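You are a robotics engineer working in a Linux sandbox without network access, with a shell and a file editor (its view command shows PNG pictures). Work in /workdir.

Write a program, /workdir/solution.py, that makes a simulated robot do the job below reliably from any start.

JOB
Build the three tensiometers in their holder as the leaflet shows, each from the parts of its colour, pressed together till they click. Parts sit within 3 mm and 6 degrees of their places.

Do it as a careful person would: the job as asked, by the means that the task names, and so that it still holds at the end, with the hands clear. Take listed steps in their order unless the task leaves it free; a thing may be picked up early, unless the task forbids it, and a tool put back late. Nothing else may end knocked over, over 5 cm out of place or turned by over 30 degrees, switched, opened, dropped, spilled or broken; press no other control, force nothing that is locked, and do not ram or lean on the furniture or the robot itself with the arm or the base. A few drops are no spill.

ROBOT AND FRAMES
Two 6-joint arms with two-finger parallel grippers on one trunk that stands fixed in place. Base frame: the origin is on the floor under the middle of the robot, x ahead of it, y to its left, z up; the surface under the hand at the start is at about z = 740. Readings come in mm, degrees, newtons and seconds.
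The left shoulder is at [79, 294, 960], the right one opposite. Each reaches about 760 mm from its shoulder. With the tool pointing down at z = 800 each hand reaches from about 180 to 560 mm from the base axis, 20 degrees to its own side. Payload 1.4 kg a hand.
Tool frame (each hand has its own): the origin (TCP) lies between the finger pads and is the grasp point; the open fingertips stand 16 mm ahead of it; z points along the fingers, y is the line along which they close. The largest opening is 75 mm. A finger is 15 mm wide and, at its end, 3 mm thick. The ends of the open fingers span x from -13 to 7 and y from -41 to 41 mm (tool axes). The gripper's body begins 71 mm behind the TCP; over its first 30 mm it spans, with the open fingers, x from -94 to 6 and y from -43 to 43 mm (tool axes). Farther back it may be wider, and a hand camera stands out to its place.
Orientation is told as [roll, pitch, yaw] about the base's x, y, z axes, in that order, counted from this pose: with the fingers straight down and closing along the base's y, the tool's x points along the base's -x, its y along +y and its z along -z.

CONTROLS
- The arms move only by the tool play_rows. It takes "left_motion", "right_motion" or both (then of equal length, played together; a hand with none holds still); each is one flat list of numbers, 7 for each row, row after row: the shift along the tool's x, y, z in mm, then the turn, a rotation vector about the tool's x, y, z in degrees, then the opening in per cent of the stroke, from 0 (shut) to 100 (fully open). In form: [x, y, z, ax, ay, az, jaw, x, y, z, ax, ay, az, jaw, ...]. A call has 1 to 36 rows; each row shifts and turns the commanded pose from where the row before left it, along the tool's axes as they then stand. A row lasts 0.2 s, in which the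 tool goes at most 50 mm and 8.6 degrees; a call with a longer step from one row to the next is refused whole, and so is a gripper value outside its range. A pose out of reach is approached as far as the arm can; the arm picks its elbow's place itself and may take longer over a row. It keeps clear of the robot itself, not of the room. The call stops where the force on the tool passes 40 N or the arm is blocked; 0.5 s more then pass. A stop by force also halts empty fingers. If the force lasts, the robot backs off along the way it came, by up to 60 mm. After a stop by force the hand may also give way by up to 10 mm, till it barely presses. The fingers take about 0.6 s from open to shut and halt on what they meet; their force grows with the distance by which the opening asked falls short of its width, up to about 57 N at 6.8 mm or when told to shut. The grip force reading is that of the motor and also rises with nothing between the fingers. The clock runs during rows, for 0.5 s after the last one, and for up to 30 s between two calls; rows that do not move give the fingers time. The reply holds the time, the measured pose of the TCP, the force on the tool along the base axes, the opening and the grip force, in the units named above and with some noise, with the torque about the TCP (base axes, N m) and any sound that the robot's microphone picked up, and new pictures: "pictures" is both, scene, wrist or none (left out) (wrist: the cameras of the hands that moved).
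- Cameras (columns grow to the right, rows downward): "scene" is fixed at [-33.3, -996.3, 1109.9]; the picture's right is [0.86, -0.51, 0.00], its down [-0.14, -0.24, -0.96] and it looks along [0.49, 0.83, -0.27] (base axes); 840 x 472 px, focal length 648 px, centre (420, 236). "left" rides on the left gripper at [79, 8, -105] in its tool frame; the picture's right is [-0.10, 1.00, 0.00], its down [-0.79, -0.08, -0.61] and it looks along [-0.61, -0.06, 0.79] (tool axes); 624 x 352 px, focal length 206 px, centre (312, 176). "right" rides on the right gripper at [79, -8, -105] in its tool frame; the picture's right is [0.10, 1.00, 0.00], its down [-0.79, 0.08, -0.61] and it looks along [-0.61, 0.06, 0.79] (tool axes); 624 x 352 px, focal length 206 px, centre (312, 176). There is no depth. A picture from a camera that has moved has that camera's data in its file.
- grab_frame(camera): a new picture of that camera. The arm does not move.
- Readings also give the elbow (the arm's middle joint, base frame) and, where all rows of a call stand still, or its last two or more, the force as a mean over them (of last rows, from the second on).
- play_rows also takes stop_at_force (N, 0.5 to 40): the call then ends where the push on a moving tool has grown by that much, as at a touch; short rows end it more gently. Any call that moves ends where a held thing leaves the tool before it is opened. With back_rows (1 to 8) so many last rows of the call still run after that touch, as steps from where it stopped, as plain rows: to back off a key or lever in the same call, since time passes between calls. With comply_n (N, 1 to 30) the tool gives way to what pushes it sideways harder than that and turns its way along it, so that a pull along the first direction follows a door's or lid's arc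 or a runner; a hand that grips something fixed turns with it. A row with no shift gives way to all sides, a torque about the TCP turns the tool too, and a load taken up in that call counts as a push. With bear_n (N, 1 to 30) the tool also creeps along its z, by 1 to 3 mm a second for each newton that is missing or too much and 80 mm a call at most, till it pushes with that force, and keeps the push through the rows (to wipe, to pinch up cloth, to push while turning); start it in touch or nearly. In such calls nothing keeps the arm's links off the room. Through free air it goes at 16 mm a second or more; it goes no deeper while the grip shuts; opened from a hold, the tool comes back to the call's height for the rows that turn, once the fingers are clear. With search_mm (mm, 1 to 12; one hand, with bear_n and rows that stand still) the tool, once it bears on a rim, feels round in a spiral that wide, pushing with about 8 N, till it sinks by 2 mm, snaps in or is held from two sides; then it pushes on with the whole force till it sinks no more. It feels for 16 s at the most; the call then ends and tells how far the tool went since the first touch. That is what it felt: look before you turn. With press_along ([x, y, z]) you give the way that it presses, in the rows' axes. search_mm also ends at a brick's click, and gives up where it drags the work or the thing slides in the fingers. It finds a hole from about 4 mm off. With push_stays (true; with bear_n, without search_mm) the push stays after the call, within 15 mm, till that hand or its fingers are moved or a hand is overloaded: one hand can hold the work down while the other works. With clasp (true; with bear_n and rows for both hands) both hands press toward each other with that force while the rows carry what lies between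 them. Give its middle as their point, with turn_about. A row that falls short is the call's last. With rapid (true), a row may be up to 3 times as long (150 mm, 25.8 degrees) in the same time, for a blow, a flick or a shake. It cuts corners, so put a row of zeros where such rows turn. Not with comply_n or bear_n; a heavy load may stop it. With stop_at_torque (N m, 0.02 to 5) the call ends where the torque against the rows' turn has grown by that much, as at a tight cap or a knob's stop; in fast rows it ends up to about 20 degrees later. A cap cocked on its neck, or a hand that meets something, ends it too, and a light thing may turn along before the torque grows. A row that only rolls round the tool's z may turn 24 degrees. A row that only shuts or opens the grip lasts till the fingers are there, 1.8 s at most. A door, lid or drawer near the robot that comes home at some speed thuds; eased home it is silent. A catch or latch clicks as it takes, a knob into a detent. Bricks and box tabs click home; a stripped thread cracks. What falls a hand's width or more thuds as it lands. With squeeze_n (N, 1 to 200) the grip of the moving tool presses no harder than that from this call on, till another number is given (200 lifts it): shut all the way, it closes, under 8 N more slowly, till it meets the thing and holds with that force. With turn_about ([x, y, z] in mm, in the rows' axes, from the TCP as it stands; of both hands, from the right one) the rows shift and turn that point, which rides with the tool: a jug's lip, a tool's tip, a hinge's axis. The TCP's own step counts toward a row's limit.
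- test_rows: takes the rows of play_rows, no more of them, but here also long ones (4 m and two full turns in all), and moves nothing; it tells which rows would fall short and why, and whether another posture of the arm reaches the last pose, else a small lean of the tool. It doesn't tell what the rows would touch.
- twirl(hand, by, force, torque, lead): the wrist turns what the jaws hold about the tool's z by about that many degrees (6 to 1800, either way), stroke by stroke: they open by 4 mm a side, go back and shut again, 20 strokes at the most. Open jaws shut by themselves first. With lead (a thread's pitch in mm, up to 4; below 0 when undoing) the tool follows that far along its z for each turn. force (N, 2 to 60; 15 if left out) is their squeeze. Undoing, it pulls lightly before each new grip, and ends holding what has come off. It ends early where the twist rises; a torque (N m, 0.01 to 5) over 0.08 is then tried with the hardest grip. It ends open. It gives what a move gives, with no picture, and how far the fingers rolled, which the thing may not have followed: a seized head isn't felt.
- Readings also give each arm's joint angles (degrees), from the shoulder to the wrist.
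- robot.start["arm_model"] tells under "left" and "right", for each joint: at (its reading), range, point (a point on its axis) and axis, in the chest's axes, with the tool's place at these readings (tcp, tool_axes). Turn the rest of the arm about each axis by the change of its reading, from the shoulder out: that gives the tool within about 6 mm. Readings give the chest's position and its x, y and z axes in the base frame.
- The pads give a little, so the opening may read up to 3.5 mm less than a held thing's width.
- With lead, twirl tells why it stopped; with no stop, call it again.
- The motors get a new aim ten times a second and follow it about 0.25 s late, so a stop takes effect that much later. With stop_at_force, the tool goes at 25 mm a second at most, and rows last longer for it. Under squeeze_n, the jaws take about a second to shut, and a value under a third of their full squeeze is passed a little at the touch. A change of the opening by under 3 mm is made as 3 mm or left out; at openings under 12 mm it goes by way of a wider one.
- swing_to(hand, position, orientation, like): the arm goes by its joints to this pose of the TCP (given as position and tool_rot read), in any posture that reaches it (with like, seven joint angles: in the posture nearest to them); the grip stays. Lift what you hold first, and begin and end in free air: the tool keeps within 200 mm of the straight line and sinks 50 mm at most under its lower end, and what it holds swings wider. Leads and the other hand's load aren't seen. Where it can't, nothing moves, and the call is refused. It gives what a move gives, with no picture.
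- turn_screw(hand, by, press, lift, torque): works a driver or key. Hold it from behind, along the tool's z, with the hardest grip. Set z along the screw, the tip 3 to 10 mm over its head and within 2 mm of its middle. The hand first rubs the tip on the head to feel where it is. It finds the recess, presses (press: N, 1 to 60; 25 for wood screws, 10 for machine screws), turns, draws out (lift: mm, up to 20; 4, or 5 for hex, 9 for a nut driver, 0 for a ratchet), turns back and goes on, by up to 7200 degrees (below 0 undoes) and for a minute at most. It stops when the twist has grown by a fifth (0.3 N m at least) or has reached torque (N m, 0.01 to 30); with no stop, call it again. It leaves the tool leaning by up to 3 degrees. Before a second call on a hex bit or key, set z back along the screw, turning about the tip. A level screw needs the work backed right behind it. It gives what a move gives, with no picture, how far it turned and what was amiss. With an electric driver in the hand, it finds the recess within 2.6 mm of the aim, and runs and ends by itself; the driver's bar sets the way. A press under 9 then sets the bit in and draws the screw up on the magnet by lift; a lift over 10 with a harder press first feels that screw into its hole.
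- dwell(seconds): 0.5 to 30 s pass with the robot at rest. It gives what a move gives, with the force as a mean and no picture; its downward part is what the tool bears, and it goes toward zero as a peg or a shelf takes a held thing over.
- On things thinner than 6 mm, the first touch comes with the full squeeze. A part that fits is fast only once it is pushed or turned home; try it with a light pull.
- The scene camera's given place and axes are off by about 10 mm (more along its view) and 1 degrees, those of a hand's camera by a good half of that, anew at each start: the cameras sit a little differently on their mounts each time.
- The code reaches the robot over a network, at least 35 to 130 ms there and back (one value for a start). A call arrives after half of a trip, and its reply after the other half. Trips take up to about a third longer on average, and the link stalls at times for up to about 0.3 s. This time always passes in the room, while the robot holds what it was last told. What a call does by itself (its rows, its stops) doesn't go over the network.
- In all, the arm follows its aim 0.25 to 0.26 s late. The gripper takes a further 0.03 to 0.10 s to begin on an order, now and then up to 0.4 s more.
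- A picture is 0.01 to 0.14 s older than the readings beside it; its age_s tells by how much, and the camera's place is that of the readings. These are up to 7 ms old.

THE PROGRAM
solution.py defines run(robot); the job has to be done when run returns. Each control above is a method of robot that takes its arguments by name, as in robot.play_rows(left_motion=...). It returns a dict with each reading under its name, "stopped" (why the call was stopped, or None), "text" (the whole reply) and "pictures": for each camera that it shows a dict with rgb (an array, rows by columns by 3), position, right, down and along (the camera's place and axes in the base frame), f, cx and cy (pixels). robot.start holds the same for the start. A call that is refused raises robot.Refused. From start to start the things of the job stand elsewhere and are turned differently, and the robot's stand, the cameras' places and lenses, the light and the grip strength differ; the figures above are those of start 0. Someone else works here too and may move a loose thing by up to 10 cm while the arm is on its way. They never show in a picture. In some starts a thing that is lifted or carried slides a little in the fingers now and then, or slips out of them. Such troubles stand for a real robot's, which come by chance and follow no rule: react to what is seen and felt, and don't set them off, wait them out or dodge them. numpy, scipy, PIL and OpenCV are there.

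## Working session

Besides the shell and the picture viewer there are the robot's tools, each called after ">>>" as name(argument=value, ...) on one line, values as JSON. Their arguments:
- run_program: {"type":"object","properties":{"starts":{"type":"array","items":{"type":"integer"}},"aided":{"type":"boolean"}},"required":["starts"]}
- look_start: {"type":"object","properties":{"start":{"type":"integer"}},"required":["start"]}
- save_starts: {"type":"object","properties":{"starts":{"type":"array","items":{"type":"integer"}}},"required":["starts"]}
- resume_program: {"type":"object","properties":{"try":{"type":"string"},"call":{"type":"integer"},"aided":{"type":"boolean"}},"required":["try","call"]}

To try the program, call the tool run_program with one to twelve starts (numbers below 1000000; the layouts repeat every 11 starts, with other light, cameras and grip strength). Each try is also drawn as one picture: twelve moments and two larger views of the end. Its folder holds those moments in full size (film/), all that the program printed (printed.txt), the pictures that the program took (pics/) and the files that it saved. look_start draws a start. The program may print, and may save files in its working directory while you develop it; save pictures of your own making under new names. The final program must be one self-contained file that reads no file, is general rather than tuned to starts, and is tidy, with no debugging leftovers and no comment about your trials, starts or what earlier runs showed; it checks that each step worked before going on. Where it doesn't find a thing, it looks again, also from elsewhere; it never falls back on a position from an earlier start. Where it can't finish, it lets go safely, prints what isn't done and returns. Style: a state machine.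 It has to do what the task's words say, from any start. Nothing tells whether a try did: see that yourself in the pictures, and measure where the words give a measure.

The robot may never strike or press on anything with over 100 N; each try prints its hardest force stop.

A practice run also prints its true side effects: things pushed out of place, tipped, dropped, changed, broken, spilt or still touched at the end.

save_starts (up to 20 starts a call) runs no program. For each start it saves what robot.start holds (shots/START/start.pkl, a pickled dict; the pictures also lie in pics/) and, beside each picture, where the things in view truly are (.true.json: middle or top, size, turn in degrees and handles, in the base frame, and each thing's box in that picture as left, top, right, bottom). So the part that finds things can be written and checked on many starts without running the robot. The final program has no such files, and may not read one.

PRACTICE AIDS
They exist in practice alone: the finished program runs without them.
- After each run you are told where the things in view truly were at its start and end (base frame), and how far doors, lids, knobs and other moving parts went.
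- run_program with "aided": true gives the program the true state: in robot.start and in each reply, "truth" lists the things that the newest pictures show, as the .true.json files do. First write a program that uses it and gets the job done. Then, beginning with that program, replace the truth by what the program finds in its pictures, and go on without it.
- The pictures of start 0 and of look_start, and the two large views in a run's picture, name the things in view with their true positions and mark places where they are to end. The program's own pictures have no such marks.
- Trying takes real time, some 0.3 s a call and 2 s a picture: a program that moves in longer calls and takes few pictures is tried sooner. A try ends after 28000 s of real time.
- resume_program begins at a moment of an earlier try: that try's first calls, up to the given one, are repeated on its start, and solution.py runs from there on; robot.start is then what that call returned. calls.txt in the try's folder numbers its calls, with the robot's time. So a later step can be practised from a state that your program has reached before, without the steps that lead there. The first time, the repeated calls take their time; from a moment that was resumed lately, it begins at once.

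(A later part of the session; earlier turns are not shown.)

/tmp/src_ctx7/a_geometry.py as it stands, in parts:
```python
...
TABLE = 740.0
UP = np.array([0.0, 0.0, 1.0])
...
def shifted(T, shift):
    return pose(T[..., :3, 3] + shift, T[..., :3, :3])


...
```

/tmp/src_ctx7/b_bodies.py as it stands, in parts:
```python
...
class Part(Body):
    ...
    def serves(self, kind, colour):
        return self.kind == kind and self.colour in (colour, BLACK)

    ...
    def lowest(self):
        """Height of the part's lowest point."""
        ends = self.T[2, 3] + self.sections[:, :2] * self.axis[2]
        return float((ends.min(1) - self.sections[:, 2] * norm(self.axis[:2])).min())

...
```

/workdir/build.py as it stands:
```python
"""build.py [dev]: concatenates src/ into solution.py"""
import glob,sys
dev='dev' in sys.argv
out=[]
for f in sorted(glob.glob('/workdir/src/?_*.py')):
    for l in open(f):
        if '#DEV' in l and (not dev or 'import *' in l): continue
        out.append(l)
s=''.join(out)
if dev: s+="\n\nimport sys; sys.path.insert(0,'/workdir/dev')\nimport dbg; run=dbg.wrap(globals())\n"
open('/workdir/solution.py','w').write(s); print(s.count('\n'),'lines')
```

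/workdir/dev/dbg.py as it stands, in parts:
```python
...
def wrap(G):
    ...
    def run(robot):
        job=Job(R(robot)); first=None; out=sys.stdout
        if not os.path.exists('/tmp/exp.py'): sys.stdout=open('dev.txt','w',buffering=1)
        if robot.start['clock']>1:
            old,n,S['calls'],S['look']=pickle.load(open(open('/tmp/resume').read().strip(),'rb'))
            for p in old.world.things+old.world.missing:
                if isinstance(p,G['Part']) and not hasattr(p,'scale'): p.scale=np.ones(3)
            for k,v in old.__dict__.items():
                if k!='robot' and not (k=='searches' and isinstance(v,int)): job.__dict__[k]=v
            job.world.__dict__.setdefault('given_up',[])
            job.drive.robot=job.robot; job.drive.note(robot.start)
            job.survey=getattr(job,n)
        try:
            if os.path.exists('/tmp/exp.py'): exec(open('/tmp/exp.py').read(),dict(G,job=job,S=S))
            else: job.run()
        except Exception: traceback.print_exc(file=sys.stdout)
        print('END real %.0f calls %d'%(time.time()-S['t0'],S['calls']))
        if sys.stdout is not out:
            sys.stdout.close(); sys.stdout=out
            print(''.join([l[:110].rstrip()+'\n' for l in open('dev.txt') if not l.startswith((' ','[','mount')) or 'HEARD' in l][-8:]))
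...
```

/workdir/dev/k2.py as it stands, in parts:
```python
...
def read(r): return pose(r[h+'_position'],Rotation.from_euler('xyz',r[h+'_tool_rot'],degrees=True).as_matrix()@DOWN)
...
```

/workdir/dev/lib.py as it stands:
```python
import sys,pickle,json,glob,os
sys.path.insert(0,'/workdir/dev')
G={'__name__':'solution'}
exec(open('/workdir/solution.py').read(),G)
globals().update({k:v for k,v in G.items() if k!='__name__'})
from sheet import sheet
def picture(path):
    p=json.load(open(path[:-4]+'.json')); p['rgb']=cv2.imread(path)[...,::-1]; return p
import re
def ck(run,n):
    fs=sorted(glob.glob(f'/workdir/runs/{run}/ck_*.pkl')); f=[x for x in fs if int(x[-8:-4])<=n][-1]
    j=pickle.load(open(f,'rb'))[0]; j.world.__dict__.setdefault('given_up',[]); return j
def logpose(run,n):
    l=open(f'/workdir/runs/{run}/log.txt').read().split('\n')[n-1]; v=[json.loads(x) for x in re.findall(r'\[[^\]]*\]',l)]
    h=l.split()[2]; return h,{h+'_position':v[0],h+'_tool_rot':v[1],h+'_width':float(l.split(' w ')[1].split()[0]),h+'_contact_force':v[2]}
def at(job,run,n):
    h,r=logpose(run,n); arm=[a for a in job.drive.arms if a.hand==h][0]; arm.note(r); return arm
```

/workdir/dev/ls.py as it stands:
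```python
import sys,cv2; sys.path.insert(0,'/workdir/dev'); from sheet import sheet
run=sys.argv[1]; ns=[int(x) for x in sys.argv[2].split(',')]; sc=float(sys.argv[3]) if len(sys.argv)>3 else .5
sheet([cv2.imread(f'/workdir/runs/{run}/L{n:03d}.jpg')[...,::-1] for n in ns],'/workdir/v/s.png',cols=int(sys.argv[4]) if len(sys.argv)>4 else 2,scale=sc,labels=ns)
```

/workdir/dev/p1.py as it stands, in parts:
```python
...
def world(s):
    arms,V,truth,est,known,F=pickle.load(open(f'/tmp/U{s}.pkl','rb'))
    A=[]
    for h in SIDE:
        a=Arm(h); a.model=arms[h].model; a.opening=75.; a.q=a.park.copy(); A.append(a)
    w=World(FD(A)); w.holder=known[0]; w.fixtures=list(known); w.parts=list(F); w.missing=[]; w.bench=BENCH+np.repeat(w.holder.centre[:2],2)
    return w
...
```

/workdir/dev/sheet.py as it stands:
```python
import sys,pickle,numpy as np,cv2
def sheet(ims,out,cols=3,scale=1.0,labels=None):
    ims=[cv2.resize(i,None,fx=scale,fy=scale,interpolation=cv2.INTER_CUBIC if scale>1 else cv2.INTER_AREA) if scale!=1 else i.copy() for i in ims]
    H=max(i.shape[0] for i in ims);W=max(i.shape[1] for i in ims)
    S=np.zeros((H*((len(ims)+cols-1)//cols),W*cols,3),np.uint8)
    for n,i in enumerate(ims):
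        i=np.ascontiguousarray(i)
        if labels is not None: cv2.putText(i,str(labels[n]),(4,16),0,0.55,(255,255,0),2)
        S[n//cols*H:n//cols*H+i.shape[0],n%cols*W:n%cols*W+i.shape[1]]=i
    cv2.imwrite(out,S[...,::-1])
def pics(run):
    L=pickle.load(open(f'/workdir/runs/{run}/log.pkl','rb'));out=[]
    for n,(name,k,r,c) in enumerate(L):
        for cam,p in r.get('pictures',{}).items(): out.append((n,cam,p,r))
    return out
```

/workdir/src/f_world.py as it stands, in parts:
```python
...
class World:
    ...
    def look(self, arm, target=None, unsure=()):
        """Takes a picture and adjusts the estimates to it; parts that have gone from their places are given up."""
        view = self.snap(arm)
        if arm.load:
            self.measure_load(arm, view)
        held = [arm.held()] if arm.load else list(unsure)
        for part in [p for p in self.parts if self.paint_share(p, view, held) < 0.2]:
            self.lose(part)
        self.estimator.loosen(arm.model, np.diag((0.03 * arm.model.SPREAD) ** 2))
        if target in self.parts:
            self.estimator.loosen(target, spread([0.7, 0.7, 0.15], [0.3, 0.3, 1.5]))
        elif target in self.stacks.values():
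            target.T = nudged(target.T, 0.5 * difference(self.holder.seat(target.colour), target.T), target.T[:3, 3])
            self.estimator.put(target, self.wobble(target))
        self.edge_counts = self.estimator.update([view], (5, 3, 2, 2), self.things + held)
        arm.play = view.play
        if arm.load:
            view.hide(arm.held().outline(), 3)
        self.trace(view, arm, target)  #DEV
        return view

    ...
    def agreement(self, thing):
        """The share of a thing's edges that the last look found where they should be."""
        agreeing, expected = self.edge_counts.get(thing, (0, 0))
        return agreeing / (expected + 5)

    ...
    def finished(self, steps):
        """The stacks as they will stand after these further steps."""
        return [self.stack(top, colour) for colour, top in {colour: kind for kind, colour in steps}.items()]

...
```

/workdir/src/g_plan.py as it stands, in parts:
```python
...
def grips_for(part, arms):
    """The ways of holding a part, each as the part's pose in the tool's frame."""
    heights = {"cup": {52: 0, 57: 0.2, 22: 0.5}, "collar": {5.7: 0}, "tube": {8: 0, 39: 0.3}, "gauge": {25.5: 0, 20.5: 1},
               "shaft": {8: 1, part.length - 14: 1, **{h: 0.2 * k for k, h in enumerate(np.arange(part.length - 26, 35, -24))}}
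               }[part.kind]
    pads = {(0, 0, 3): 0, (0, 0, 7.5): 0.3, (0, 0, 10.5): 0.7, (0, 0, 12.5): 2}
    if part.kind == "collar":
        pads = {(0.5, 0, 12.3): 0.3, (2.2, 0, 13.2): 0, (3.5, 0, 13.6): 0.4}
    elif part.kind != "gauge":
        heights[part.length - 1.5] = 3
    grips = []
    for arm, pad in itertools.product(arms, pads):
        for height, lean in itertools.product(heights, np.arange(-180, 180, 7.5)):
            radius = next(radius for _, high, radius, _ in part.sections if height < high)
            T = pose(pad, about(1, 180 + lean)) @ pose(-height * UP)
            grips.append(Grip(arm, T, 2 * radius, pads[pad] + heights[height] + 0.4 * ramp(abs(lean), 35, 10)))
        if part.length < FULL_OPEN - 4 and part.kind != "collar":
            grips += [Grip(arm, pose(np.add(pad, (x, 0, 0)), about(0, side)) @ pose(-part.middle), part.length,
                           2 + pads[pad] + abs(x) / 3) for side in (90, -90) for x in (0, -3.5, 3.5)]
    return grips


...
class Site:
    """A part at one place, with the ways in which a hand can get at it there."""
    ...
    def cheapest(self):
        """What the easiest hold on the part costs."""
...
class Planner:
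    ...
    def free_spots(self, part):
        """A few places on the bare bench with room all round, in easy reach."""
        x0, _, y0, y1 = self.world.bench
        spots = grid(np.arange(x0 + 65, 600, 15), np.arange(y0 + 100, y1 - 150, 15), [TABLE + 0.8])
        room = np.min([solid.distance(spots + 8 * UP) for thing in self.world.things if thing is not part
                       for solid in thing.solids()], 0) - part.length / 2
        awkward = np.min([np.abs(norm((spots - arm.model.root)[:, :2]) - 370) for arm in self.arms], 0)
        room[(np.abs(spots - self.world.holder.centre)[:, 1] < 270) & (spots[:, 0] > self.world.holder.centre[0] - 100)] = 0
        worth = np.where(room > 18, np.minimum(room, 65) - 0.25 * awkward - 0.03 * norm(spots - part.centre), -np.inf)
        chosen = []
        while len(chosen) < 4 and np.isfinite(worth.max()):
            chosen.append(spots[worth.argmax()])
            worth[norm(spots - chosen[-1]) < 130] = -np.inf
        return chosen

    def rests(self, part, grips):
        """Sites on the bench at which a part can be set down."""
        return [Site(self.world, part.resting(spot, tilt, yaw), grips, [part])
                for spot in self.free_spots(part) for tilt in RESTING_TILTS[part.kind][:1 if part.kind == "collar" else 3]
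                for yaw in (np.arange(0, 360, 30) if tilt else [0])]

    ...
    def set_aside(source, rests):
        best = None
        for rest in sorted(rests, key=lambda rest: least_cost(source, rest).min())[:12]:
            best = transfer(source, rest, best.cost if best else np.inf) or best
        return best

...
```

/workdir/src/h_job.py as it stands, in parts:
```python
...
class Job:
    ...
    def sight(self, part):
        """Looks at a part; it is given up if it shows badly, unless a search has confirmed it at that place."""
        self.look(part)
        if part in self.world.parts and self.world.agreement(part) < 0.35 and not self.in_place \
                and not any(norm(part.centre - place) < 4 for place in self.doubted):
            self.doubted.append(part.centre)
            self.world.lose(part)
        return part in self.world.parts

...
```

>>> run_program(starts=[53,55,56,57,58])

```text
start 53: the program ran to its end; ended at 1057 s after 562 calls; force stops 0; side effects: none; picture: runs/039_start53/film.png
truly, at the start (base frame, mm): ceramic cup middle [580.0, 71.0, 778.0], turned -75.0 degrees; drip collar middle [302.0, -256.0, 746.0], turned -1.0 degrees; ceramic cup middle [278.0, 44.0, 778.0], turned 129.0 degrees; drip collar middle [293.0, -353.0, 746.0], turned -115.0 degrees; ceramic cup middle [570.0, 212.0, 778.0], turned -163.0 degrees; drip collar middle [315.0, -40.0, 746.0], turned -49.0 degrees; shaft middle [282.0, -173.0, 751.0], turned 122.0 degrees; sight tube middle [427.0, -239.0, 753.0], turned -2.0 degrees; vacuum gauge middle [348.0, -562.0, 757.0], turned 103.0 degrees; shaft middle [453.0, 143.0, 807.0], turned -106.0 degrees; sight tube middle [381.0, -211.0, 753.0], turned -110.0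 degrees; vacuum gauge middle [519.0, -629.0, 757.0], turned -170.0 degrees; shaft middle [476.0, 221.0, 827.0], turned -106.0 degrees; sight tube middle [340.0, -424.0, 753.0], turned -28.0 degrees; vacuum gauge middle [433.0, -309.0, 757.0], turned 65.0 degrees; cup rack middle [410.0, 155.0, 757.0], turned -106.0 degrees
truly, at the end (base frame, mm): ceramic cup middle [515.0, -65.0, 790.0], turned -103.0 degrees; drip collar middle [515.0, -160.0, 842.0], turned -30.0 degrees; ceramic cup middle [515.0, -159.0, 790.0], turned 80.0 degrees; drip collar middle [515.0, -255.0, 842.0], turned -45.0 degrees; ceramic cup middle [514.0, -255.0, 790.0], turned -161.0 degrees; drip collar middle [515.0, -66.0, 842.0], turned -27.0 degrees; shaft middle [515.0, -65.0, 853.0], turned 150.0 degrees; sight tube middle [515.0, -65.0, 906.0], turned 171.0 degrees; vacuum gauge middle [515.0, -65.0, 942.0], turned 164.0 degrees; shaft middle [515.0, -159.0, 873.0], turned -136.0 degrees; sight tube middle [515.0, -159.0, 946.0], turned -159.0 degrees; vacuum gauge middle [515.0, -159.0, 982.0], turned -109.0 degrees; shaft middle [514.0, -255.0, 893.0], turned -157.0 degrees; sight tube middle [514.0, -255.0, 986.0], turned 74.0 degrees; vacuum gauge middle [514.0, -255.0, 1022.0], turned 35.0 degrees; cup rack middle [410.0, 155.0, 757.0], turned -106.0 degrees

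start 55: the program ran to its end; ended at 1010 s after 516 calls; force stops 0; side effects: none; picture: runs/039_start55/film.png
truly, at the start (base frame, mm): ceramic cup middle [363.0, 219.0, 778.0], turned -122.0 degrees; drip collar middle [601.0, 85.0, 746.0], turned -53.0 degrees; ceramic cup middle [307.0, -184.0, 778.0], turned 151.0 degrees; drip collar middle [587.0, -34.0, 746.0], turned 60.0 degrees; ceramic cup middle [432.0, 0.0, 778.0], turned -153.0 degrees; drip collar middle [599.0, -125.0, 746.0], turned -23.0 degrees; shaft middle [395.0, 75.0, 751.0], turned 113.0 degrees; sight tube middle [509.0, -597.0, 753.0], turned -67.0 degrees; vacuum gauge middle [613.0, -453.0, 769.0], turned 40.0 degrees; shaft middle [505.0, 205.0, 807.0], turned -90.0 degrees; sight tube middle [423.0, -154.0, 753.0], turned 43.0 degrees; vacuum gauge middle [341.0, -510.0, 757.0], turned 70.0 degrees; shaft middle [505.0, 287.0, 827.0], turned -90.0 degrees; sight tube middle [334.0, -304.0, 753.0], turned -86.0 degrees; vacuum gauge middle [413.0, -230.0, 757.0], turned -9.0 degrees; cup rack middle [460.0, 205.0, 757.0], turned -90.0 degrees
truly, at the end (base frame, mm): ceramic cup middle [515.0, -15.0, 790.0], turned -131.0 degrees; drip collar middle [515.0, -110.0, 842.0], turned -103.0 degrees; ceramic cup middle [514.0, -110.0, 790.0], turned -179.0 degrees; drip collar middle [587.0, -34.0, 746.0], turned 60.0 degrees; ceramic cup middle [515.0, -205.0, 790.0], turned 175.0 degrees; drip collar middle [514.0, -15.0, 842.0], turned -33.0 degrees; shaft middle [515.0, -15.0, 853.0], turned -179.0 degrees; sight tube middle [515.0, -15.0, 906.0], turned 82.0 degrees; vacuum gauge middle [515.0, -15.0, 942.0], turned 69.0 degrees; shaft middle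 [514.0, -110.0, 873.0], turned -120.0 degrees; sight tube middle [514.0, -110.0, 946.0], turned -160.0 degrees; vacuum gauge middle [514.0, -110.0, 982.0], turned 130.0 degrees; shaft middle [515.0, -205.0, 893.0], turned -130.0 degrees; sight tube middle [334.0, -304.0, 753.0], turned -86.0 degrees; vacuum gauge middle [413.0, -230.0, 757.0], turned -9.0 degrees; cup rack middle [460.0, 205.0, 757.0], turned -90.0 degrees
not done: the blue tensiometer's collar
not done: the blue tensiometer's tube
not done: the blue tensiometer's gauge

start 56: the program ran to its end; ended at 1111 s after 563 calls; force stops 0; side effects: none; picture: runs/039_start56/film.png
truly, at the start (base frame, mm): ceramic cup middle [487.0, 44.0, 778.0], turned 62.0 degrees; drip collar middle [301.0, 23.0, 746.0], turned 11.0 degrees; ceramic cup middle [550.0, 353.0, 778.0], turned -140.0 degrees; drip collar middle [578.0, -290.0, 746.0], turned -93.0 degrees; ceramic cup middle [335.0, 32.0, 778.0], turned 125.0 degrees; drip collar middle [393.0, -143.0, 746.0], turned -31.0 degrees; shaft middle [444.0, -136.0, 751.0], turned -173.0 degrees; sight tube middle [575.0, -485.0, 753.0], turned 102.0 degrees; vacuum gauge middle [357.0, -571.0, 757.0], turned -76.0 degrees; shaft middle [535.0, 193.0, 807.0], turned -97.0 degrees; sight tube middle [410.0, -246.0, 753.0], turned 31.0 degrees; vacuum gauge middle [569.0, -197.0, 757.0], turned 155.0 degrees; shaft middle [545.0, 274.0, 827.0], turned -97.0 degrees; sight tube middle [358.0, -364.0, 753.0], turned -112.0 degrees; vacuum gauge middle [283.0, -340.0, 757.0], turned -113.0 degrees; cup rack middle [491.0, 199.0, 757.0], turned -97.0 degrees
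truly, at the end (base frame, mm): ceramic cup middle [515.0, -15.0, 790.0], turned 73.0 degrees; drip collar middle [515.0, -110.0, 842.0], turned -28.0 degrees; ceramic cup middle [515.0, -110.0, 790.0], turned 171.0 degrees; drip collar middle [515.0, -205.0, 842.0], turned -104.0 degrees; ceramic cup middle [515.0, -205.0, 790.0], turned 84.0 degrees; drip collar middle [515.0, -15.0, 842.0], turned -22.0 degrees; shaft middle [515.0, -15.0, 853.0], turned -98.0 degrees; sight tube middle [515.0, -14.0, 906.0], turned -159.0 degrees; vacuum gauge middle [515.0, -14.0, 942.0], turned 6.0 degrees; shaft middle [515.0, -110.0, 873.0], turned -126.0 degrees; sight tube middle [516.0, -110.0, 946.0], turned -163.0 degrees; vacuum gauge middle [516.0, -110.0, 982.0], turned 165.0 degrees; shaft middle [515.0, -205.0, 893.0], turned -138.0 degrees; sight tube middle [515.0, -205.0, 986.0], turned -171.0 degrees; vacuum gauge middle [515.0, -205.0, 1022.0], turned -153.0 degrees; peg board middle [460.0, -425.0, 750.0], turned -90.0 degrees

start 57: the program ran to its end; ended at 1135 s after 625 calls; force stops 0; side effects: none; picture: runs/039_start57/film.png
truly, at the start (base frame, mm): ceramic cup middle [345.0, -113.0, 752.0], turned -173.0 degrees; drip collar middle [362.0, -171.0, 746.0], turned -73.0 degrees; ceramic cup middle [375.0, -308.0, 752.0], turned -50.0 degrees; drip collar middle [371.0, 48.0, 746.0], turned 51.0 degrees; ceramic cup middle [375.0, -71.0, 778.0], turned 78.0 degrees; drip collar middle [390.0, -398.0, 746.0], turned 135.0 degrees; shaft middle [490.0, -197.0, 751.0], turned -131.0 degrees; sight tube middle [683.0, -318.0, 753.0], turned 175.0 degrees; vacuum gauge middle [440.0, -284.0, 757.0], turned -142.0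 degrees; shaft middle [591.0, 81.0, 807.0], turned -115.0 degrees; sight tube middle [636.0, -245.0, 753.0], turned 30.0 degrees; vacuum gauge middle [496.0, -586.0, 769.0], turned -31.0 degrees; shaft middle [625.0, 156.0, 827.0], turned -115.0 degrees; sight tube middle [427.0, -401.0, 753.0], turned -172.0 degrees; vacuum gauge middle [512.0, -362.0, 760.0], turned -33.0 degrees; cup rack middle [550.0, 100.0, 757.0], turned -115.0 degrees
truly, at the end (base frame, mm): ceramic cup middle [564.0, -115.0, 790.0], turned 32.0 degrees; drip collar middle [564.0, -304.0, 842.0], turned -92.0 degrees; ceramic cup middle [566.0, -210.0, 790.0], turned 95.0 degrees; drip collar middle [565.0, -211.0, 842.0], turned 13.0 degrees; ceramic cup middle [564.0, -305.0, 790.0], turned 38.0 degrees; drip collar middle [565.0, -115.0, 842.0], turned 165.0 degrees; shaft middle [564.0, -115.0, 853.0], turned 156.0 degrees; sight tube middle [564.0, -115.0, 906.0], turned -177.0 degrees; vacuum gauge middle [564.0, -115.0, 942.0], turned 174.0 degrees; shaft middle [566.0, -210.0, 873.0], turned -133.0 degrees; sight tube middle [566.0, -210.0, 946.0], turned 156.0 degrees; vacuum gauge middle [566.0, -210.0, 982.0], turned 20.0 degrees; shaft middle [564.0, -305.0, 893.0], turned -165.0 degrees; sight tube middle [564.0, -305.0, 986.0], turned -168.0 degrees; vacuum gauge middle [564.0, -305.0, 1022.0], turned 103.0 degrees; peg board middle [518.0, -566.0, 750.0], turned -96.0 degrees

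start 58: the program ran to its end; ended at 1148 s after 621 calls; force stops 0; side effects: none; picture: runs/039_start58/film.png
truly, at the start (base frame, mm): ceramic cup middle [345.0, 353.0, 778.0], turned 119.0 degrees; drip collar middle [324.0, 111.0, 746.0], turned -93.0 degrees; ceramic cup middle [484.0, 236.0, 790.0], turned 36.0 degrees; drip collar middle [364.0, -73.0, 746.0], turned -48.0 degrees; ceramic cup middle [473.0, -153.0, 790.0], turned -166.0 degrees; drip collar middle [410.0, -274.0, 746.0], turned 68.0 degrees; shaft middle [423.0, -23.0, 751.0], turned 155.0 degrees; sight tube middle [314.0, -366.0, 753.0], turned -142.0 degrees; vacuum gauge middle [352.0, -170.0, 757.0], turned 142.0 degrees; shaft middle [536.0, 251.0, 807.0], turned -87.0 degrees; sight tube middle [302.0, -442.0, 753.0], turned -150.0 degrees; vacuum gauge middle [572.0, -344.0, 757.0], turned -161.0 degrees; shaft middle [531.0, 333.0, 827.0], turned -87.0 degrees; sight tube middle [593.0, -193.0, 753.0], turned 101.0 degrees; vacuum gauge middle [437.0, -406.0, 769.0], turned 143.0 degrees; cup rack middle [491.0, 249.0, 757.0], turned -87.0 degrees
truly, at the end (base frame, mm): ceramic cup middle [515.0, -15.0, 790.0], turned 77.0 degrees; drip collar middle [515.0, -15.0, 842.0], turned -85.0 degrees; ceramic cup middle [515.0, -110.0, 790.0], turned 10.0 degrees; drip collar middle [515.0, -205.0, 842.0], turned -79.0 degrees; ceramic cup middle [515.0, -205.0, 790.0], turned -175.0 degrees; drip collar middle [514.0, -110.0, 842.0], turned 89.0 degrees; shaft middle [515.0, -15.0, 853.0], turned 146.0 degrees; sight tube middle [515.0, -14.0, 906.0], turned 141.0 degrees; vacuum gauge middle [515.0, -14.0, 942.0], turned 153.0 degrees; shaft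 middle [515.0, -110.0, 873.0], turned -125.0 degrees; sight tube middle [515.0, -110.0, 946.0], turned -160.0 degrees; vacuum gauge middle [515.0, -110.0, 982.0], turned -130.0 degrees; shaft middle [515.0, -205.0, 893.0], turned -146.0 degrees; sight tube middle [515.0, -205.0, 986.0], turned 151.0 degrees; vacuum gauge middle [515.0, -205.0, 1022.0], turned 173.0 degrees; cup rack middle [491.0, 249.0, 757.0], turned -87.0 degrees
```

View /workdir/runs/039_start55/film.png

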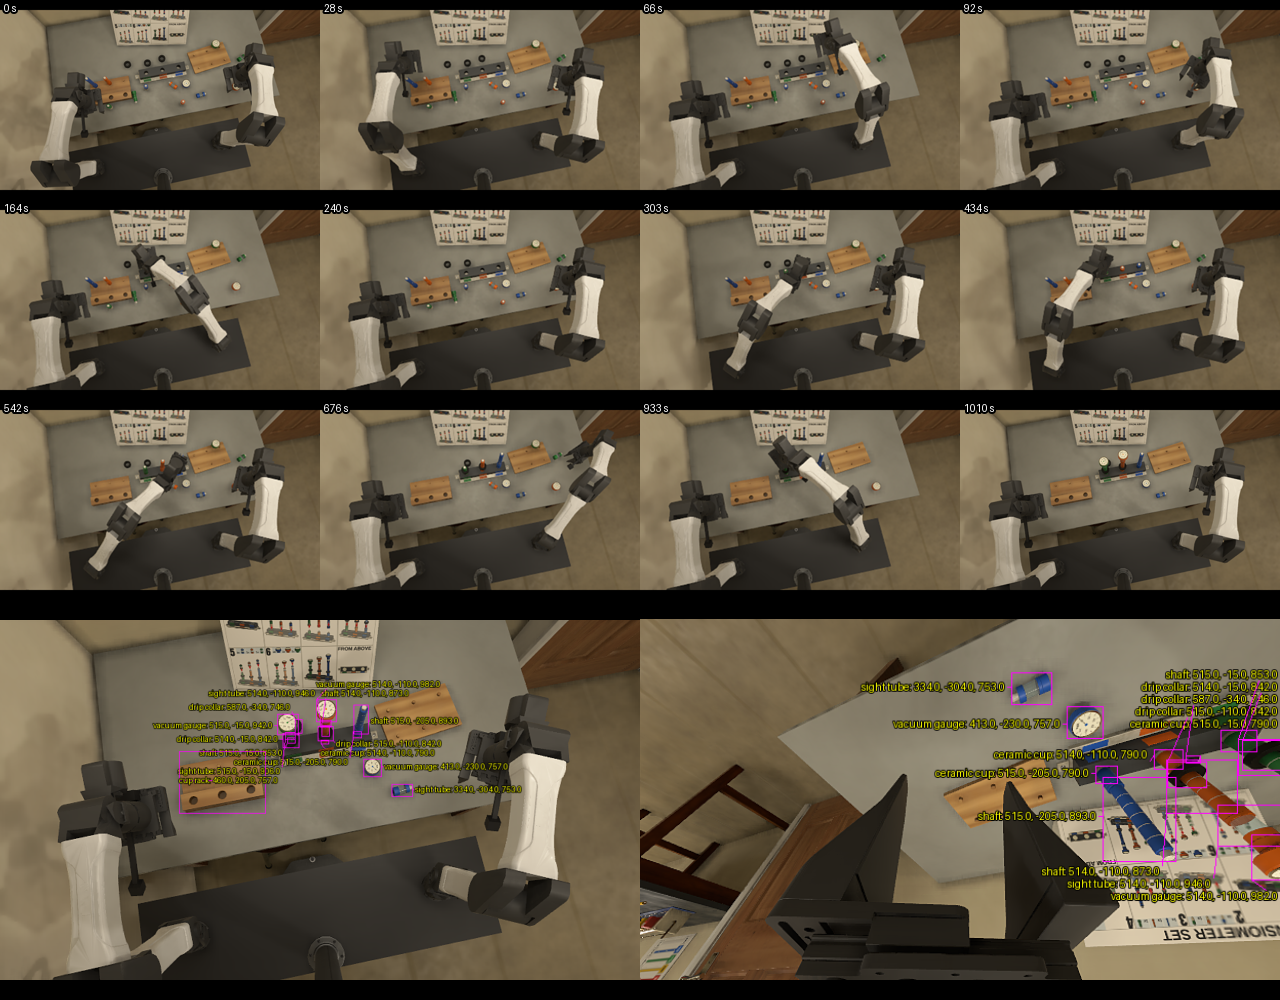

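```bash
cd /workdir; cp solution.py /tmp/final_039.py; ls runs/039_start55/pics | wc -l; ls runs/039_start55/pics | sed -n 1,20p | tr '\n' ' '; head -50 runs/039_start55/calls.txt | tr '\n' ';' | sed 's/ s play_rows//g'; cat runs/039_start55/pics/001_*.json | head -c 600; ls dev
```

```text
238
000_left.json 000_left.png 000_right.json 000_right.png 000_scene.json 000_scene.png 003_left.json 003_left.png 006_left.json 006_left.png 009_left.json 009_left.png 012_left.json 012_left.png 015_left.json 015_left.png 018_left.json 018_left.png 022_right.json 022_right.png 1 1.8;2 3.2;3 4.1;4 8.0;5 8.9;6 15.6;7 16.5;8 22.3;9 23.3;10 28.1;11 29.1;12 34.1;13 35.1;14 38.7;15 40.6;16 41.6;17 45.4;18 46.4;19 53.0;20 53.9;21 59.7;22 60.7;23 65.5;24 66.5;25 72.7;26 73.6;27 78.9;28 79.8;29 85.0;30 86.0;31 91.6;32 92.5;33 127.7;34 128.9;35 130.5;36 131.5;37 132.5;38 134.0;39 139.3;40 144.3;41 145.3;42 151.6;43 157.1;44 158.0;45 164.0;46 165.0;47 166.5;48 167.5;49 169.1;50 172.1;E1.pkl
__pycache__
blocked.py
body.py
body2.py
bot.py
c1.py
cal1.py
cal2.py
cal3.py
cal4.py
dbg.py
e1.py
f1.py
g1.py
g2.py
h1.py
h2.py
k1.py
k2.py
kin.py
l1.py
l2.py
l3.py
l4.py
l5.py
l6.py
l7.py
lay.py
lc.py
lib.py
lo.py
ls.py
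m1.py
m2.py
m3.py
m4.py
mask_left.npy
mask_right.npy
p1.py
p2.py
p3.py
p7.py
p8.py
pr.py
presses.py
r1.py
r2.py
r3.py
rep.sh
s1.py
sh1.py
sheet.py
t1.py
t2.py
t3.py
t4.py
t5.py
t6.py
tools.py
vis.py
xb.pycat: 'runs/039_start55/pics/001_*.json': No such file or directory
```

```bash
cd /workdir; sed -i "s/if robot.start\['clock'\]>1:/if robot.start['clock']>5:/" dev/dbg.py; python build.py dev; echo 150 > /tmp/stop
```

```text
2466 lines
```

>>> resume_program(try="039_start55", call=1)

```text
start 55: the program ran to its end; ended at 382 s after 153 calls; force stops 0; side effects: none; picture: runs/040_start55/film.png
truly, at the start (base frame, mm): ceramic cup middle [363.0, 219.0, 778.0], turned -122.0 degrees; drip collar middle [601.0, 85.0, 746.0], turned -53.0 degrees; ceramic cup middle [307.0, -184.0, 778.0], turned 151.0 degrees; drip collar middle [587.0, -34.0, 746.0], turned 60.0 degrees; ceramic cup middle [432.0, 0.0, 778.0], turned -153.0 degrees; drip collar middle [599.0, -125.0, 746.0], turned -23.0 degrees; shaft middle [395.0, 75.0, 751.0], turned 113.0 degrees; sight tube middle [509.0, -597.0, 753.0], turned -67.0 degrees; vacuum gauge middle [613.0, -453.0, 769.0], turned 40.0 degrees; shaft middle [505.0, 205.0, 807.0], turned -90.0 degrees; sight tube middle [423.0, -154.0, 753.0], turned 43.0 degrees; vacuum gauge middle [341.0, -510.0, 757.0], turned 70.0 degrees; shaft middle [505.0, 287.0, 827.0], turned -90.0 degrees; sight tube middle [334.0, -304.0, 753.0], turned -86.0 degrees; vacuum gauge middle [413.0, -230.0, 757.0], turned -9.0 degrees; cup rack middle [460.0, 205.0, 757.0], turned -90.0 degrees
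truly, at the end (base frame, mm): ceramic cup middle [515.0, -15.0, 790.0], turned -152.0 degrees; drip collar middle [601.0, 85.0, 746.0], turned -53.0 degrees; ceramic cup middle [515.0, -110.0, 790.0], turned -179.0 degrees; drip collar middle [587.0, -34.0, 746.0], turned 60.0 degrees; ceramic cup middle [515.0, -205.0, 790.0], turned 177.0 degrees; drip collar middle [314.0, -600.0, 746.0], turned -113.0 degrees; shaft middle [395.0, 75.0, 752.0], turned 113.0 degrees; sight tube middle [509.0, -597.0, 753.0], turned -67.0 degrees; vacuum gauge middle [613.0, -453.0, 769.0], turned 40.0 degrees; shaft middle [505.0, 205.0, 807.0], turned -90.0 degrees; sight tube middle [423.0, -154.0, 753.0], turned 43.0 degrees; vacuum gauge middle [341.0, -510.0, 757.0], turned 70.0 degrees; shaft middle [505.0, 287.0, 827.0], turned -90.0 degrees; sight tube middle [334.0, -304.0, 753.0], turned -86.0 degrees; vacuum gauge middle [413.0, -230.0, 757.0], turned -9.0 degrees; cup rack middle [460.0, 205.0, 757.0], turned -90.0 degrees
Traceback (most recent call last):
SystemError: stop
END real 269 calls 153
```

```bash
cd /workdir; echo 9999 > /tmp/stop; head -40 runs/040_start55/dev.txt | cut -c1-150; cat > dev/p9.py <<'E'
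exec(open('/workdir/dev/lib.py').read())
job=ck('040_start55',int(sys.argv[1])); w=job.world; P=job.planner
for part in [p for p in w.parts if p.kind=='collar']:
    steps=job.todo; turns=[k for k,s in enumerate(steps) if part.serves(*s)]
    grips,later=grips_for(part,P.arms),w.finished(steps[:max(turns)])
    now,then=(Site(w,part,grips,w.parts,extra).cheapest() for extra in ((),later))
    src=Site(w,part,grips,[part]); m=P.set_aside(src,P.rests(part,grips))
    print(part.centre,now,then,src.cheapest(),m and (m.cost,m.goal.part.centre), part in P.judged)
print(w.holder.centre)
E
python dev/p9.py 32;  python dev/p9.py 70
```

```text
[0 0s r0] survey 
mount 0.9649122807017544 [ 0.9 -4.2 12.   0.2  0.   0.1]
mount 0.9078947368421053 [ 1.4 -1.9  9.9  0.6  0.2  0.6]
[31 92s r80] choose 
[31 92s r83] approach drip collar at [ 601. -129.  745.] t0 right lean 38 h13 cost 1.0 open 56 -> [ 314. -603.  746.] t0
   look 1 target [57 61] c [ 600.6 -128.7  745.4] t0.1
   look 2 target None c [ 600.6 -128.7  745.4] t0.1
[36 132s r99] choose 
[36 132s r99] search ['drip collar']
   look 3
   look 4
[42 155s r112] choose 
[42 155s r112] approach drip collar at [589. -38. 745.] t0 right lean 38 h13 cost 1.2 open 56 -> [ 404. -438.  746.] t0
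   look 5 target [25 26] c [589.4 -38.1 745.4] t0.1
   look 6 target None c [589.4 -38.1 745.4] t0.1
[47 166s r118] choose 
[47 166s r118] search ['drip collar']
   look 7
   look 8
   look 9
[54 188s r133] choose 
[54 188s r134] approach drip collar at [ 600. -129.  746.] t0 right lean 30 h13 cost 1.1 open 56 -> [ 314. -603.  746.] t0
   look 10 target [88 88] c [ 599.6 -128.1  745.5] t0.0
   look 11 target [80 81] c [ 599.5 -128.2  745.3] t0.1
[61 211s r145] grasp 
   look 12 load 0.64 d [-0.8  0.   0.2  0.6] lean 31
[64 215s r149] carry w 39.5
[66 226s r156] set_down 
   look 13 load 0.61 d [-0.9 -0.3  0.1  0.8] lean 31
   look 14 target [81 81] c [ 313.8 -602.8  745.5] t0.1
[72 234s r162] choose 
[72 234s r163] approach green cup at [367. 216. 778.] t0 right lean 60 h50 cost 0.2 open 38 -> STACK
   look 15 target [55 67] c [366.6 216.2 777.6] t0.0
   look 16 target [72 87] c [366.8 216.5 777.6] t0.1
[80 254s r172] grasp 
   look 17 load 0.50 d [-0.6 -0.1  0.7 -0.6] lean 59
[83 258s r176] carry w 23.2
[84 264s r180] line_up 
   look 18 load 0.67 d [-1.  -0.5  1.4 -0.5] lean 59
   look 19 load 0.66 d [ 0.  -0.4  0.3  1.3] lean 61
[604.1  81.  745.3] 0.7395003207361598 0.7395003207361598 0.7395003207361598 (np.float64(1.0292415042474716), array([418.5, 371.9, 746.5])) False
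[ 600.5 -128.6  745.4] 0.7320003303585789 3.6237524196227535 0.7320003303585789 (np.float64(1.0218647804516396), array([ 313.5, -603.1,  746.5])) False
[589.6 -38.1 745.3] 0.8298589206483586 inf 0.8298589206483586 (np.float64(1.1197233707414194), array([ 313.5, -603.1,  746.5])) False
[ 517.1 -113.3  765.1]
[604.   81.  745.4] 0.7519614836401229 0.7519614836401229 0.7519614836401229 (np.float64(1.165488827428164), array([418.5, 371.9, 746.5])) True
[ 600.1 -128.8  745.6] 1.0347865046039644 5.277385840505673 1.0347865046039644 (np.float64(1.122367564343362), array([ 313.5, -603.1,  746.5])) False
[589.1 -38.  745.7] 2.8708377230553066 inf 2.8708377230553066 (np.float64(3.1462733659932516), array([ 313.5, -603.1,  746.5])) False
[ 516.9 -113.4  765.2]
```

```bash
cd /workdir; python dev/p9.py 72; python dev/ls.py 040_start55 1,2,5,6,10,11
```

```text
[604.   81.  745.3] 0.780672956522706 0.780672956522706 0.780672956522706 (np.float64(1.0703959849755154), array([418.5, 371.9, 746.5])) True
[589.5 -37.2 744.9] inf inf inf None False
[ 313.8 -602.8  745.5] 0.677521713217006 0.677521713217006 0.677521713217006 (np.float64(0.9610842871805841), array([ 403.5, -438.1,  746.5])) False
[ 516.9 -113.4  765.2]
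```

View /workdir/v/s.png

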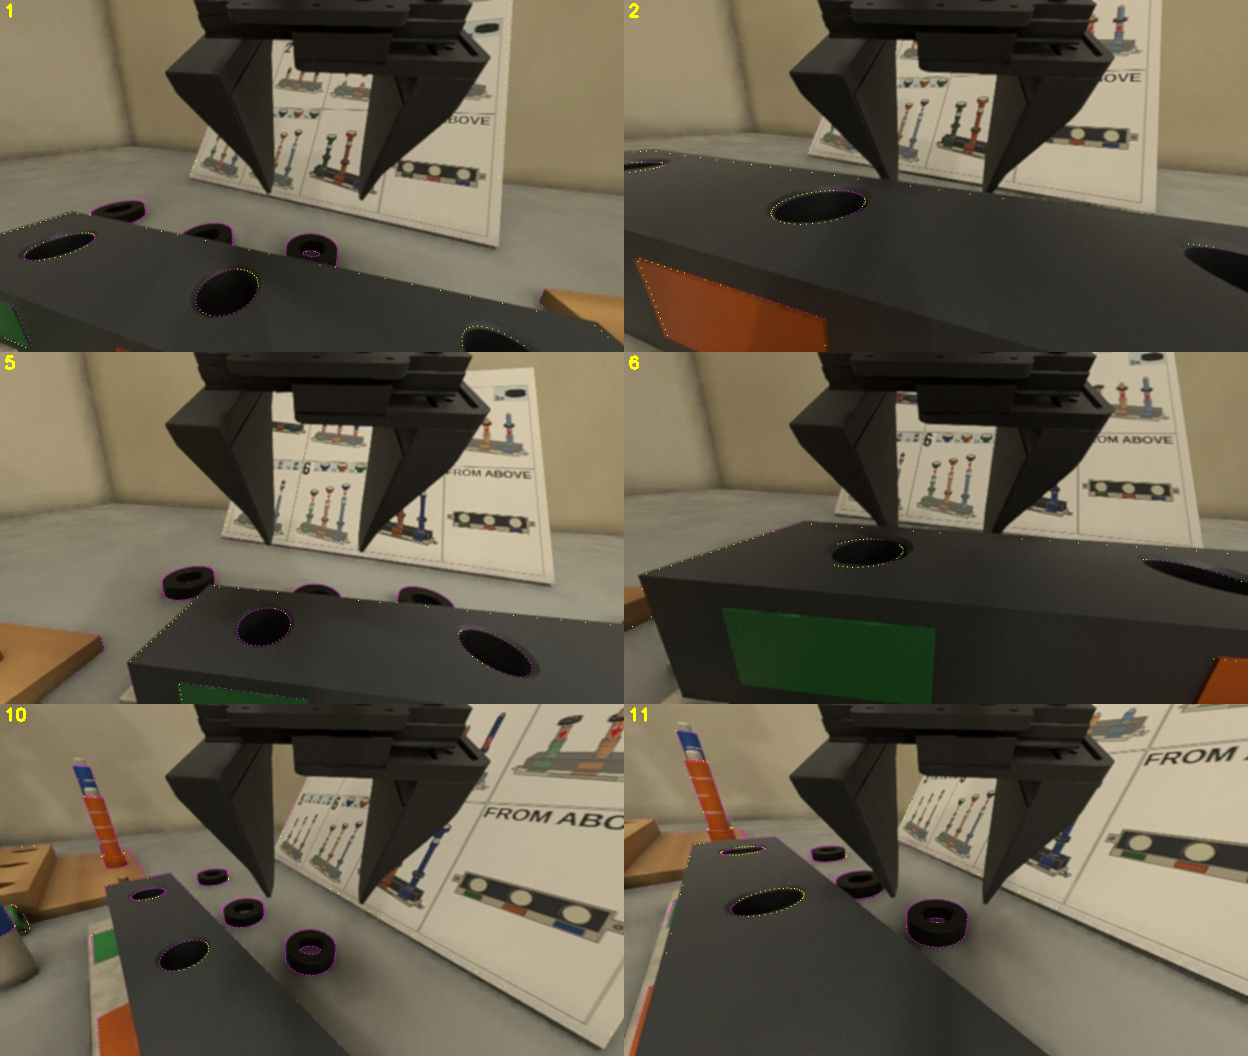

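```bash
cd /workdir; for r in runs/038_* runs/036_start4[4-7]; do grep -B4 "\] search" $r/dev.txt | grep -E "look|search" | awk -v r=${r##*start} '{printf "%s ", substr($0,1,42)} /search/{print " <" r}'; done | sed 's/  */ /g' | cut -c1-190 | head -60
```

```text
 look 6 target [45 64] c [ 649.8 -182.6 look 7 target [ 0 13] c [ 649.8 -182.6 [56 173s r236] search ['blue gauge'] <50
 look 15 target [22 31] c [389.1 240.6 7 look 16 target None c [389.1 240.5 778. [86 252s r301] search ['green cup'] <50
 look 1 target [28 30] c [596.5 12.3 74 look 2 target None c [596.5 12.3 745.4 [38 136s r206] search ['drip collar'] <51
 look 15 [85 226s r279] search ['orange gauge'] <51
 look 36 [165 402s r435] search ['orange gauge'] <51
 look 99 target [61 70] c [519.7 -65.2 8 [483 991s r903] search ['orange gauge'] <51
 look 7 target [17 27] c [581.9 38.4 77 look 8 target None c [581.9 38.4 777.8 [68 177s r244] search ['orange cup'] <52
 look 46 target [64 64] c [ 635.7 -376.3 look 47 target None c [ 635.7 -376.3 7 [271 551s r574] search ['drip collar'] <52
 look 21 [136 300s r340] search ['green shaft'] <54
 look 58 target None c [ 390.2 -188. 7 [323 642s r639] search ['drip collar'] <54
 look 66 target [88 99] c [ 596. -209.7 [356 718s r688] search ['green gauge'] <54
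 look 69 target [68 78] c [ 659.1 -490.5 look 70 target [20 67] c [ 659.1 -490.5 [367 747s r709] search ['green tube'] <54
 look 116 target [34 92] c [ 435.3 -491. look 117 target [ 31 107] c [ 435.3 -49 [612 1197s r1060] search ['orange gauge'] <54
[32 93s r180] search ['green cup', 'green <59
 look 17 look 18 look 19 [73 257s r295] search ['green cup'] <59
 look 23 target [54 58] c [ 603.9 -108.3 look 24 target None c [ 603.9 -108.3 7 [87 298s r321] search ['drip collar'] <59
 look 53 load 0.57 d [-0.4 0.4 0.6 -1. look 54 target [ 6 97] c [299.8 11.3 7 [206 526s r524] search ['green shaft'] <59
 look 108 target [75 96] c [ 474.5 -463. look 109 target [23 78] c [ 474.5 -463. [476 1047s r920] search ['blue tube'] <59
 look 58 target None c [ 355.8 -561. 7 [301 623s r628] search ['green tube'] <60
 look 69 target [ 5 96] c [355.7 -77. 7 [363 739s r716] search ['orange tube'] <60
 look 1 target [49 53] c [ 600.7 -128.2 look 2 target None c [ 600.7 -128.2 74 [37 133s r210] search ['drip collar'] <44
 look 5 target [22 22] c [589.5 -37.6 74 look 6 target None c [589.5 -37.6 745.3 [48 168s r233] search ['drip collar'] <44
 look 1 target [2 8] c [ 562.9 -202.2 7 [34 130s r207] search ['orange gauge'] <45
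 look 26 [138 347s r406] search ['green shaft'] <45
 look 55 target [75 91] c [511. -20.3 8 [297 647s r691] search ['orange gauge'] <45
 look 95 target [16 16] c [ 510. -210.2 [487 1024s r1048] search ['blue gauge'] <45
 look 93 [510 982s r1014] search ['green gauge'] <46
 look 98 load 0.61 d [ 1.3 0. -0.5 1. look 99 target [ 2 105] c [352. 72.8 [531 1031s r1058] search ['green gauge'] <46
 look 99 target [ 88 113] c [ 513.6 -107 [549 1051s r1037] search ['blue gauge'] <47
```

```bash
cd /workdir; python - <<'E'
import sys,cv2; sys.path.insert(0,'/workdir/dev'); from sheet import sheet
L=[('038_start50',16),('038_start52',8),('038_start54',58),('038_start54',70),('038_start54',116),('038_start54',117),('038_start59',109),('038_start59',54),('038_start51',15)]
sheet([cv2.imread(f'/workdir/runs/{r}/L{n:03d}.jpg')[100:704,(300 if n!=15 else 0):(950 if n!=15 else 1248):(1 if n!=15 else 2),::-1] for r,n in L],'/workdir/v/s.png',cols=3,scale=0.62,labels=[r[-2:]+':%d'%n for r,n in L])
E
```

```text
(no output)
```

View /workdir/v/s.png

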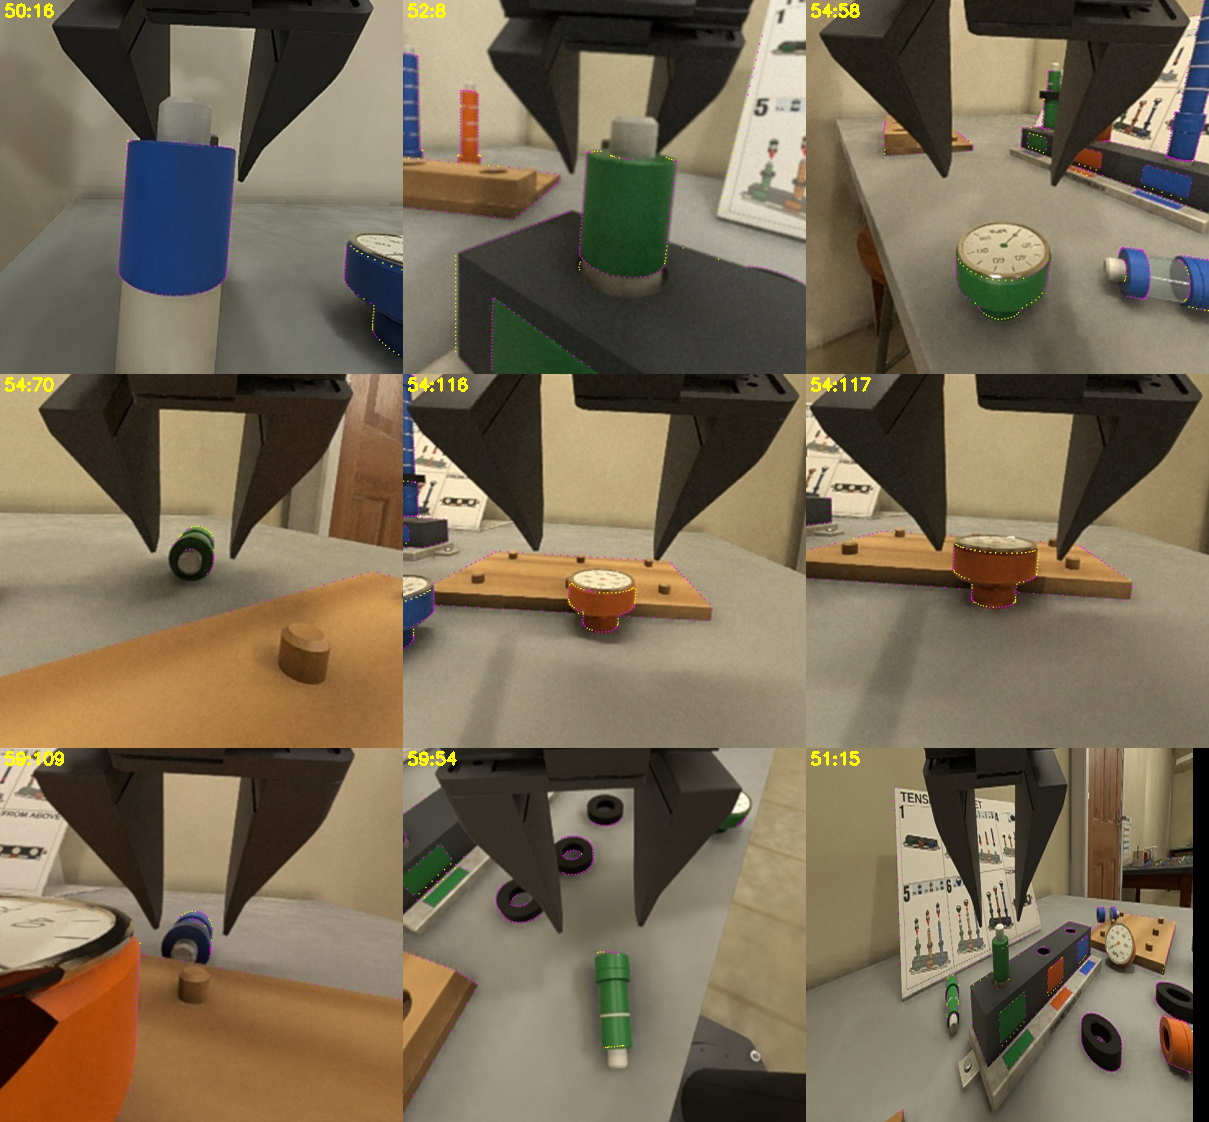

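```bash
cd /workdir; cat > dev/ed.py <<'E'
def sub(f,a,b):
    s=open('/workdir/src/'+f).read(); assert s.count(a)==1,(f,a,s.count(a)); open('/workdir/src/'+f,'w').write(s.replace(a,b))
E
python - <<'E'
exec(open('/workdir/dev/ed.py').read())
sub('f_world.py','''        """The share of a thing's edges that the last look found where they should be."""
        agreeing, expected = self.edge_counts.get(thing, (0, 0))
        return agreeing / (expected + 5)''','''        """The share of a thing's edges that the last look found where they should be; 1 if it is hidden."""
        agreeing, expected = self.edge_counts.get(thing, (0, 0))
        return (agreeing + 5) / (expected + 5)''')
sub('h_job.py','self.world.agreement(part) < 0.35','self.world.agreement(part) < 0.28')
sub('f_world.py','''        arm.play = view.play
''','''        for part in self.parts:
            part.T = shifted(part.T, max(TABLE - part.lowest(), 0) * UP)
        arm.play = view.play
''')
sub('g_plan.py','''"collar": {5.7: 0},''','''"collar": {5.7: 0, 7.2: 1.5},''')
sub('g_plan.py','''        awkward = np.min(''','''        room = np.min([room, spots[:, 0] - x0 - 30, spots[:, 1] - y0 - 70], 0)
        awkward = np.min(''')
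E
python build.py dev; python dev/p9.py 72
```

```text
2469 lines
[604.   81.  745.3] 0.780672956522706 0.780672956522706 0.780672956522706 (np.float64(1.0703959849755154), array([418.5, 371.9, 746.5])) True
[589.5 -37.2 744.9] 4.427341955828123 inf 4.427341955828123 (np.float64(4.681163557521405), array([ 403.5, -438.1,  746.5])) False
[ 313.8 -602.8  745.5] 0.677521713217006 0.677521713217006 0.677521713217006 (np.float64(0.9552103266461747), array([ 403.5, -303.1,  746.5])) False
[ 516.9 -113.4  765.2]
```

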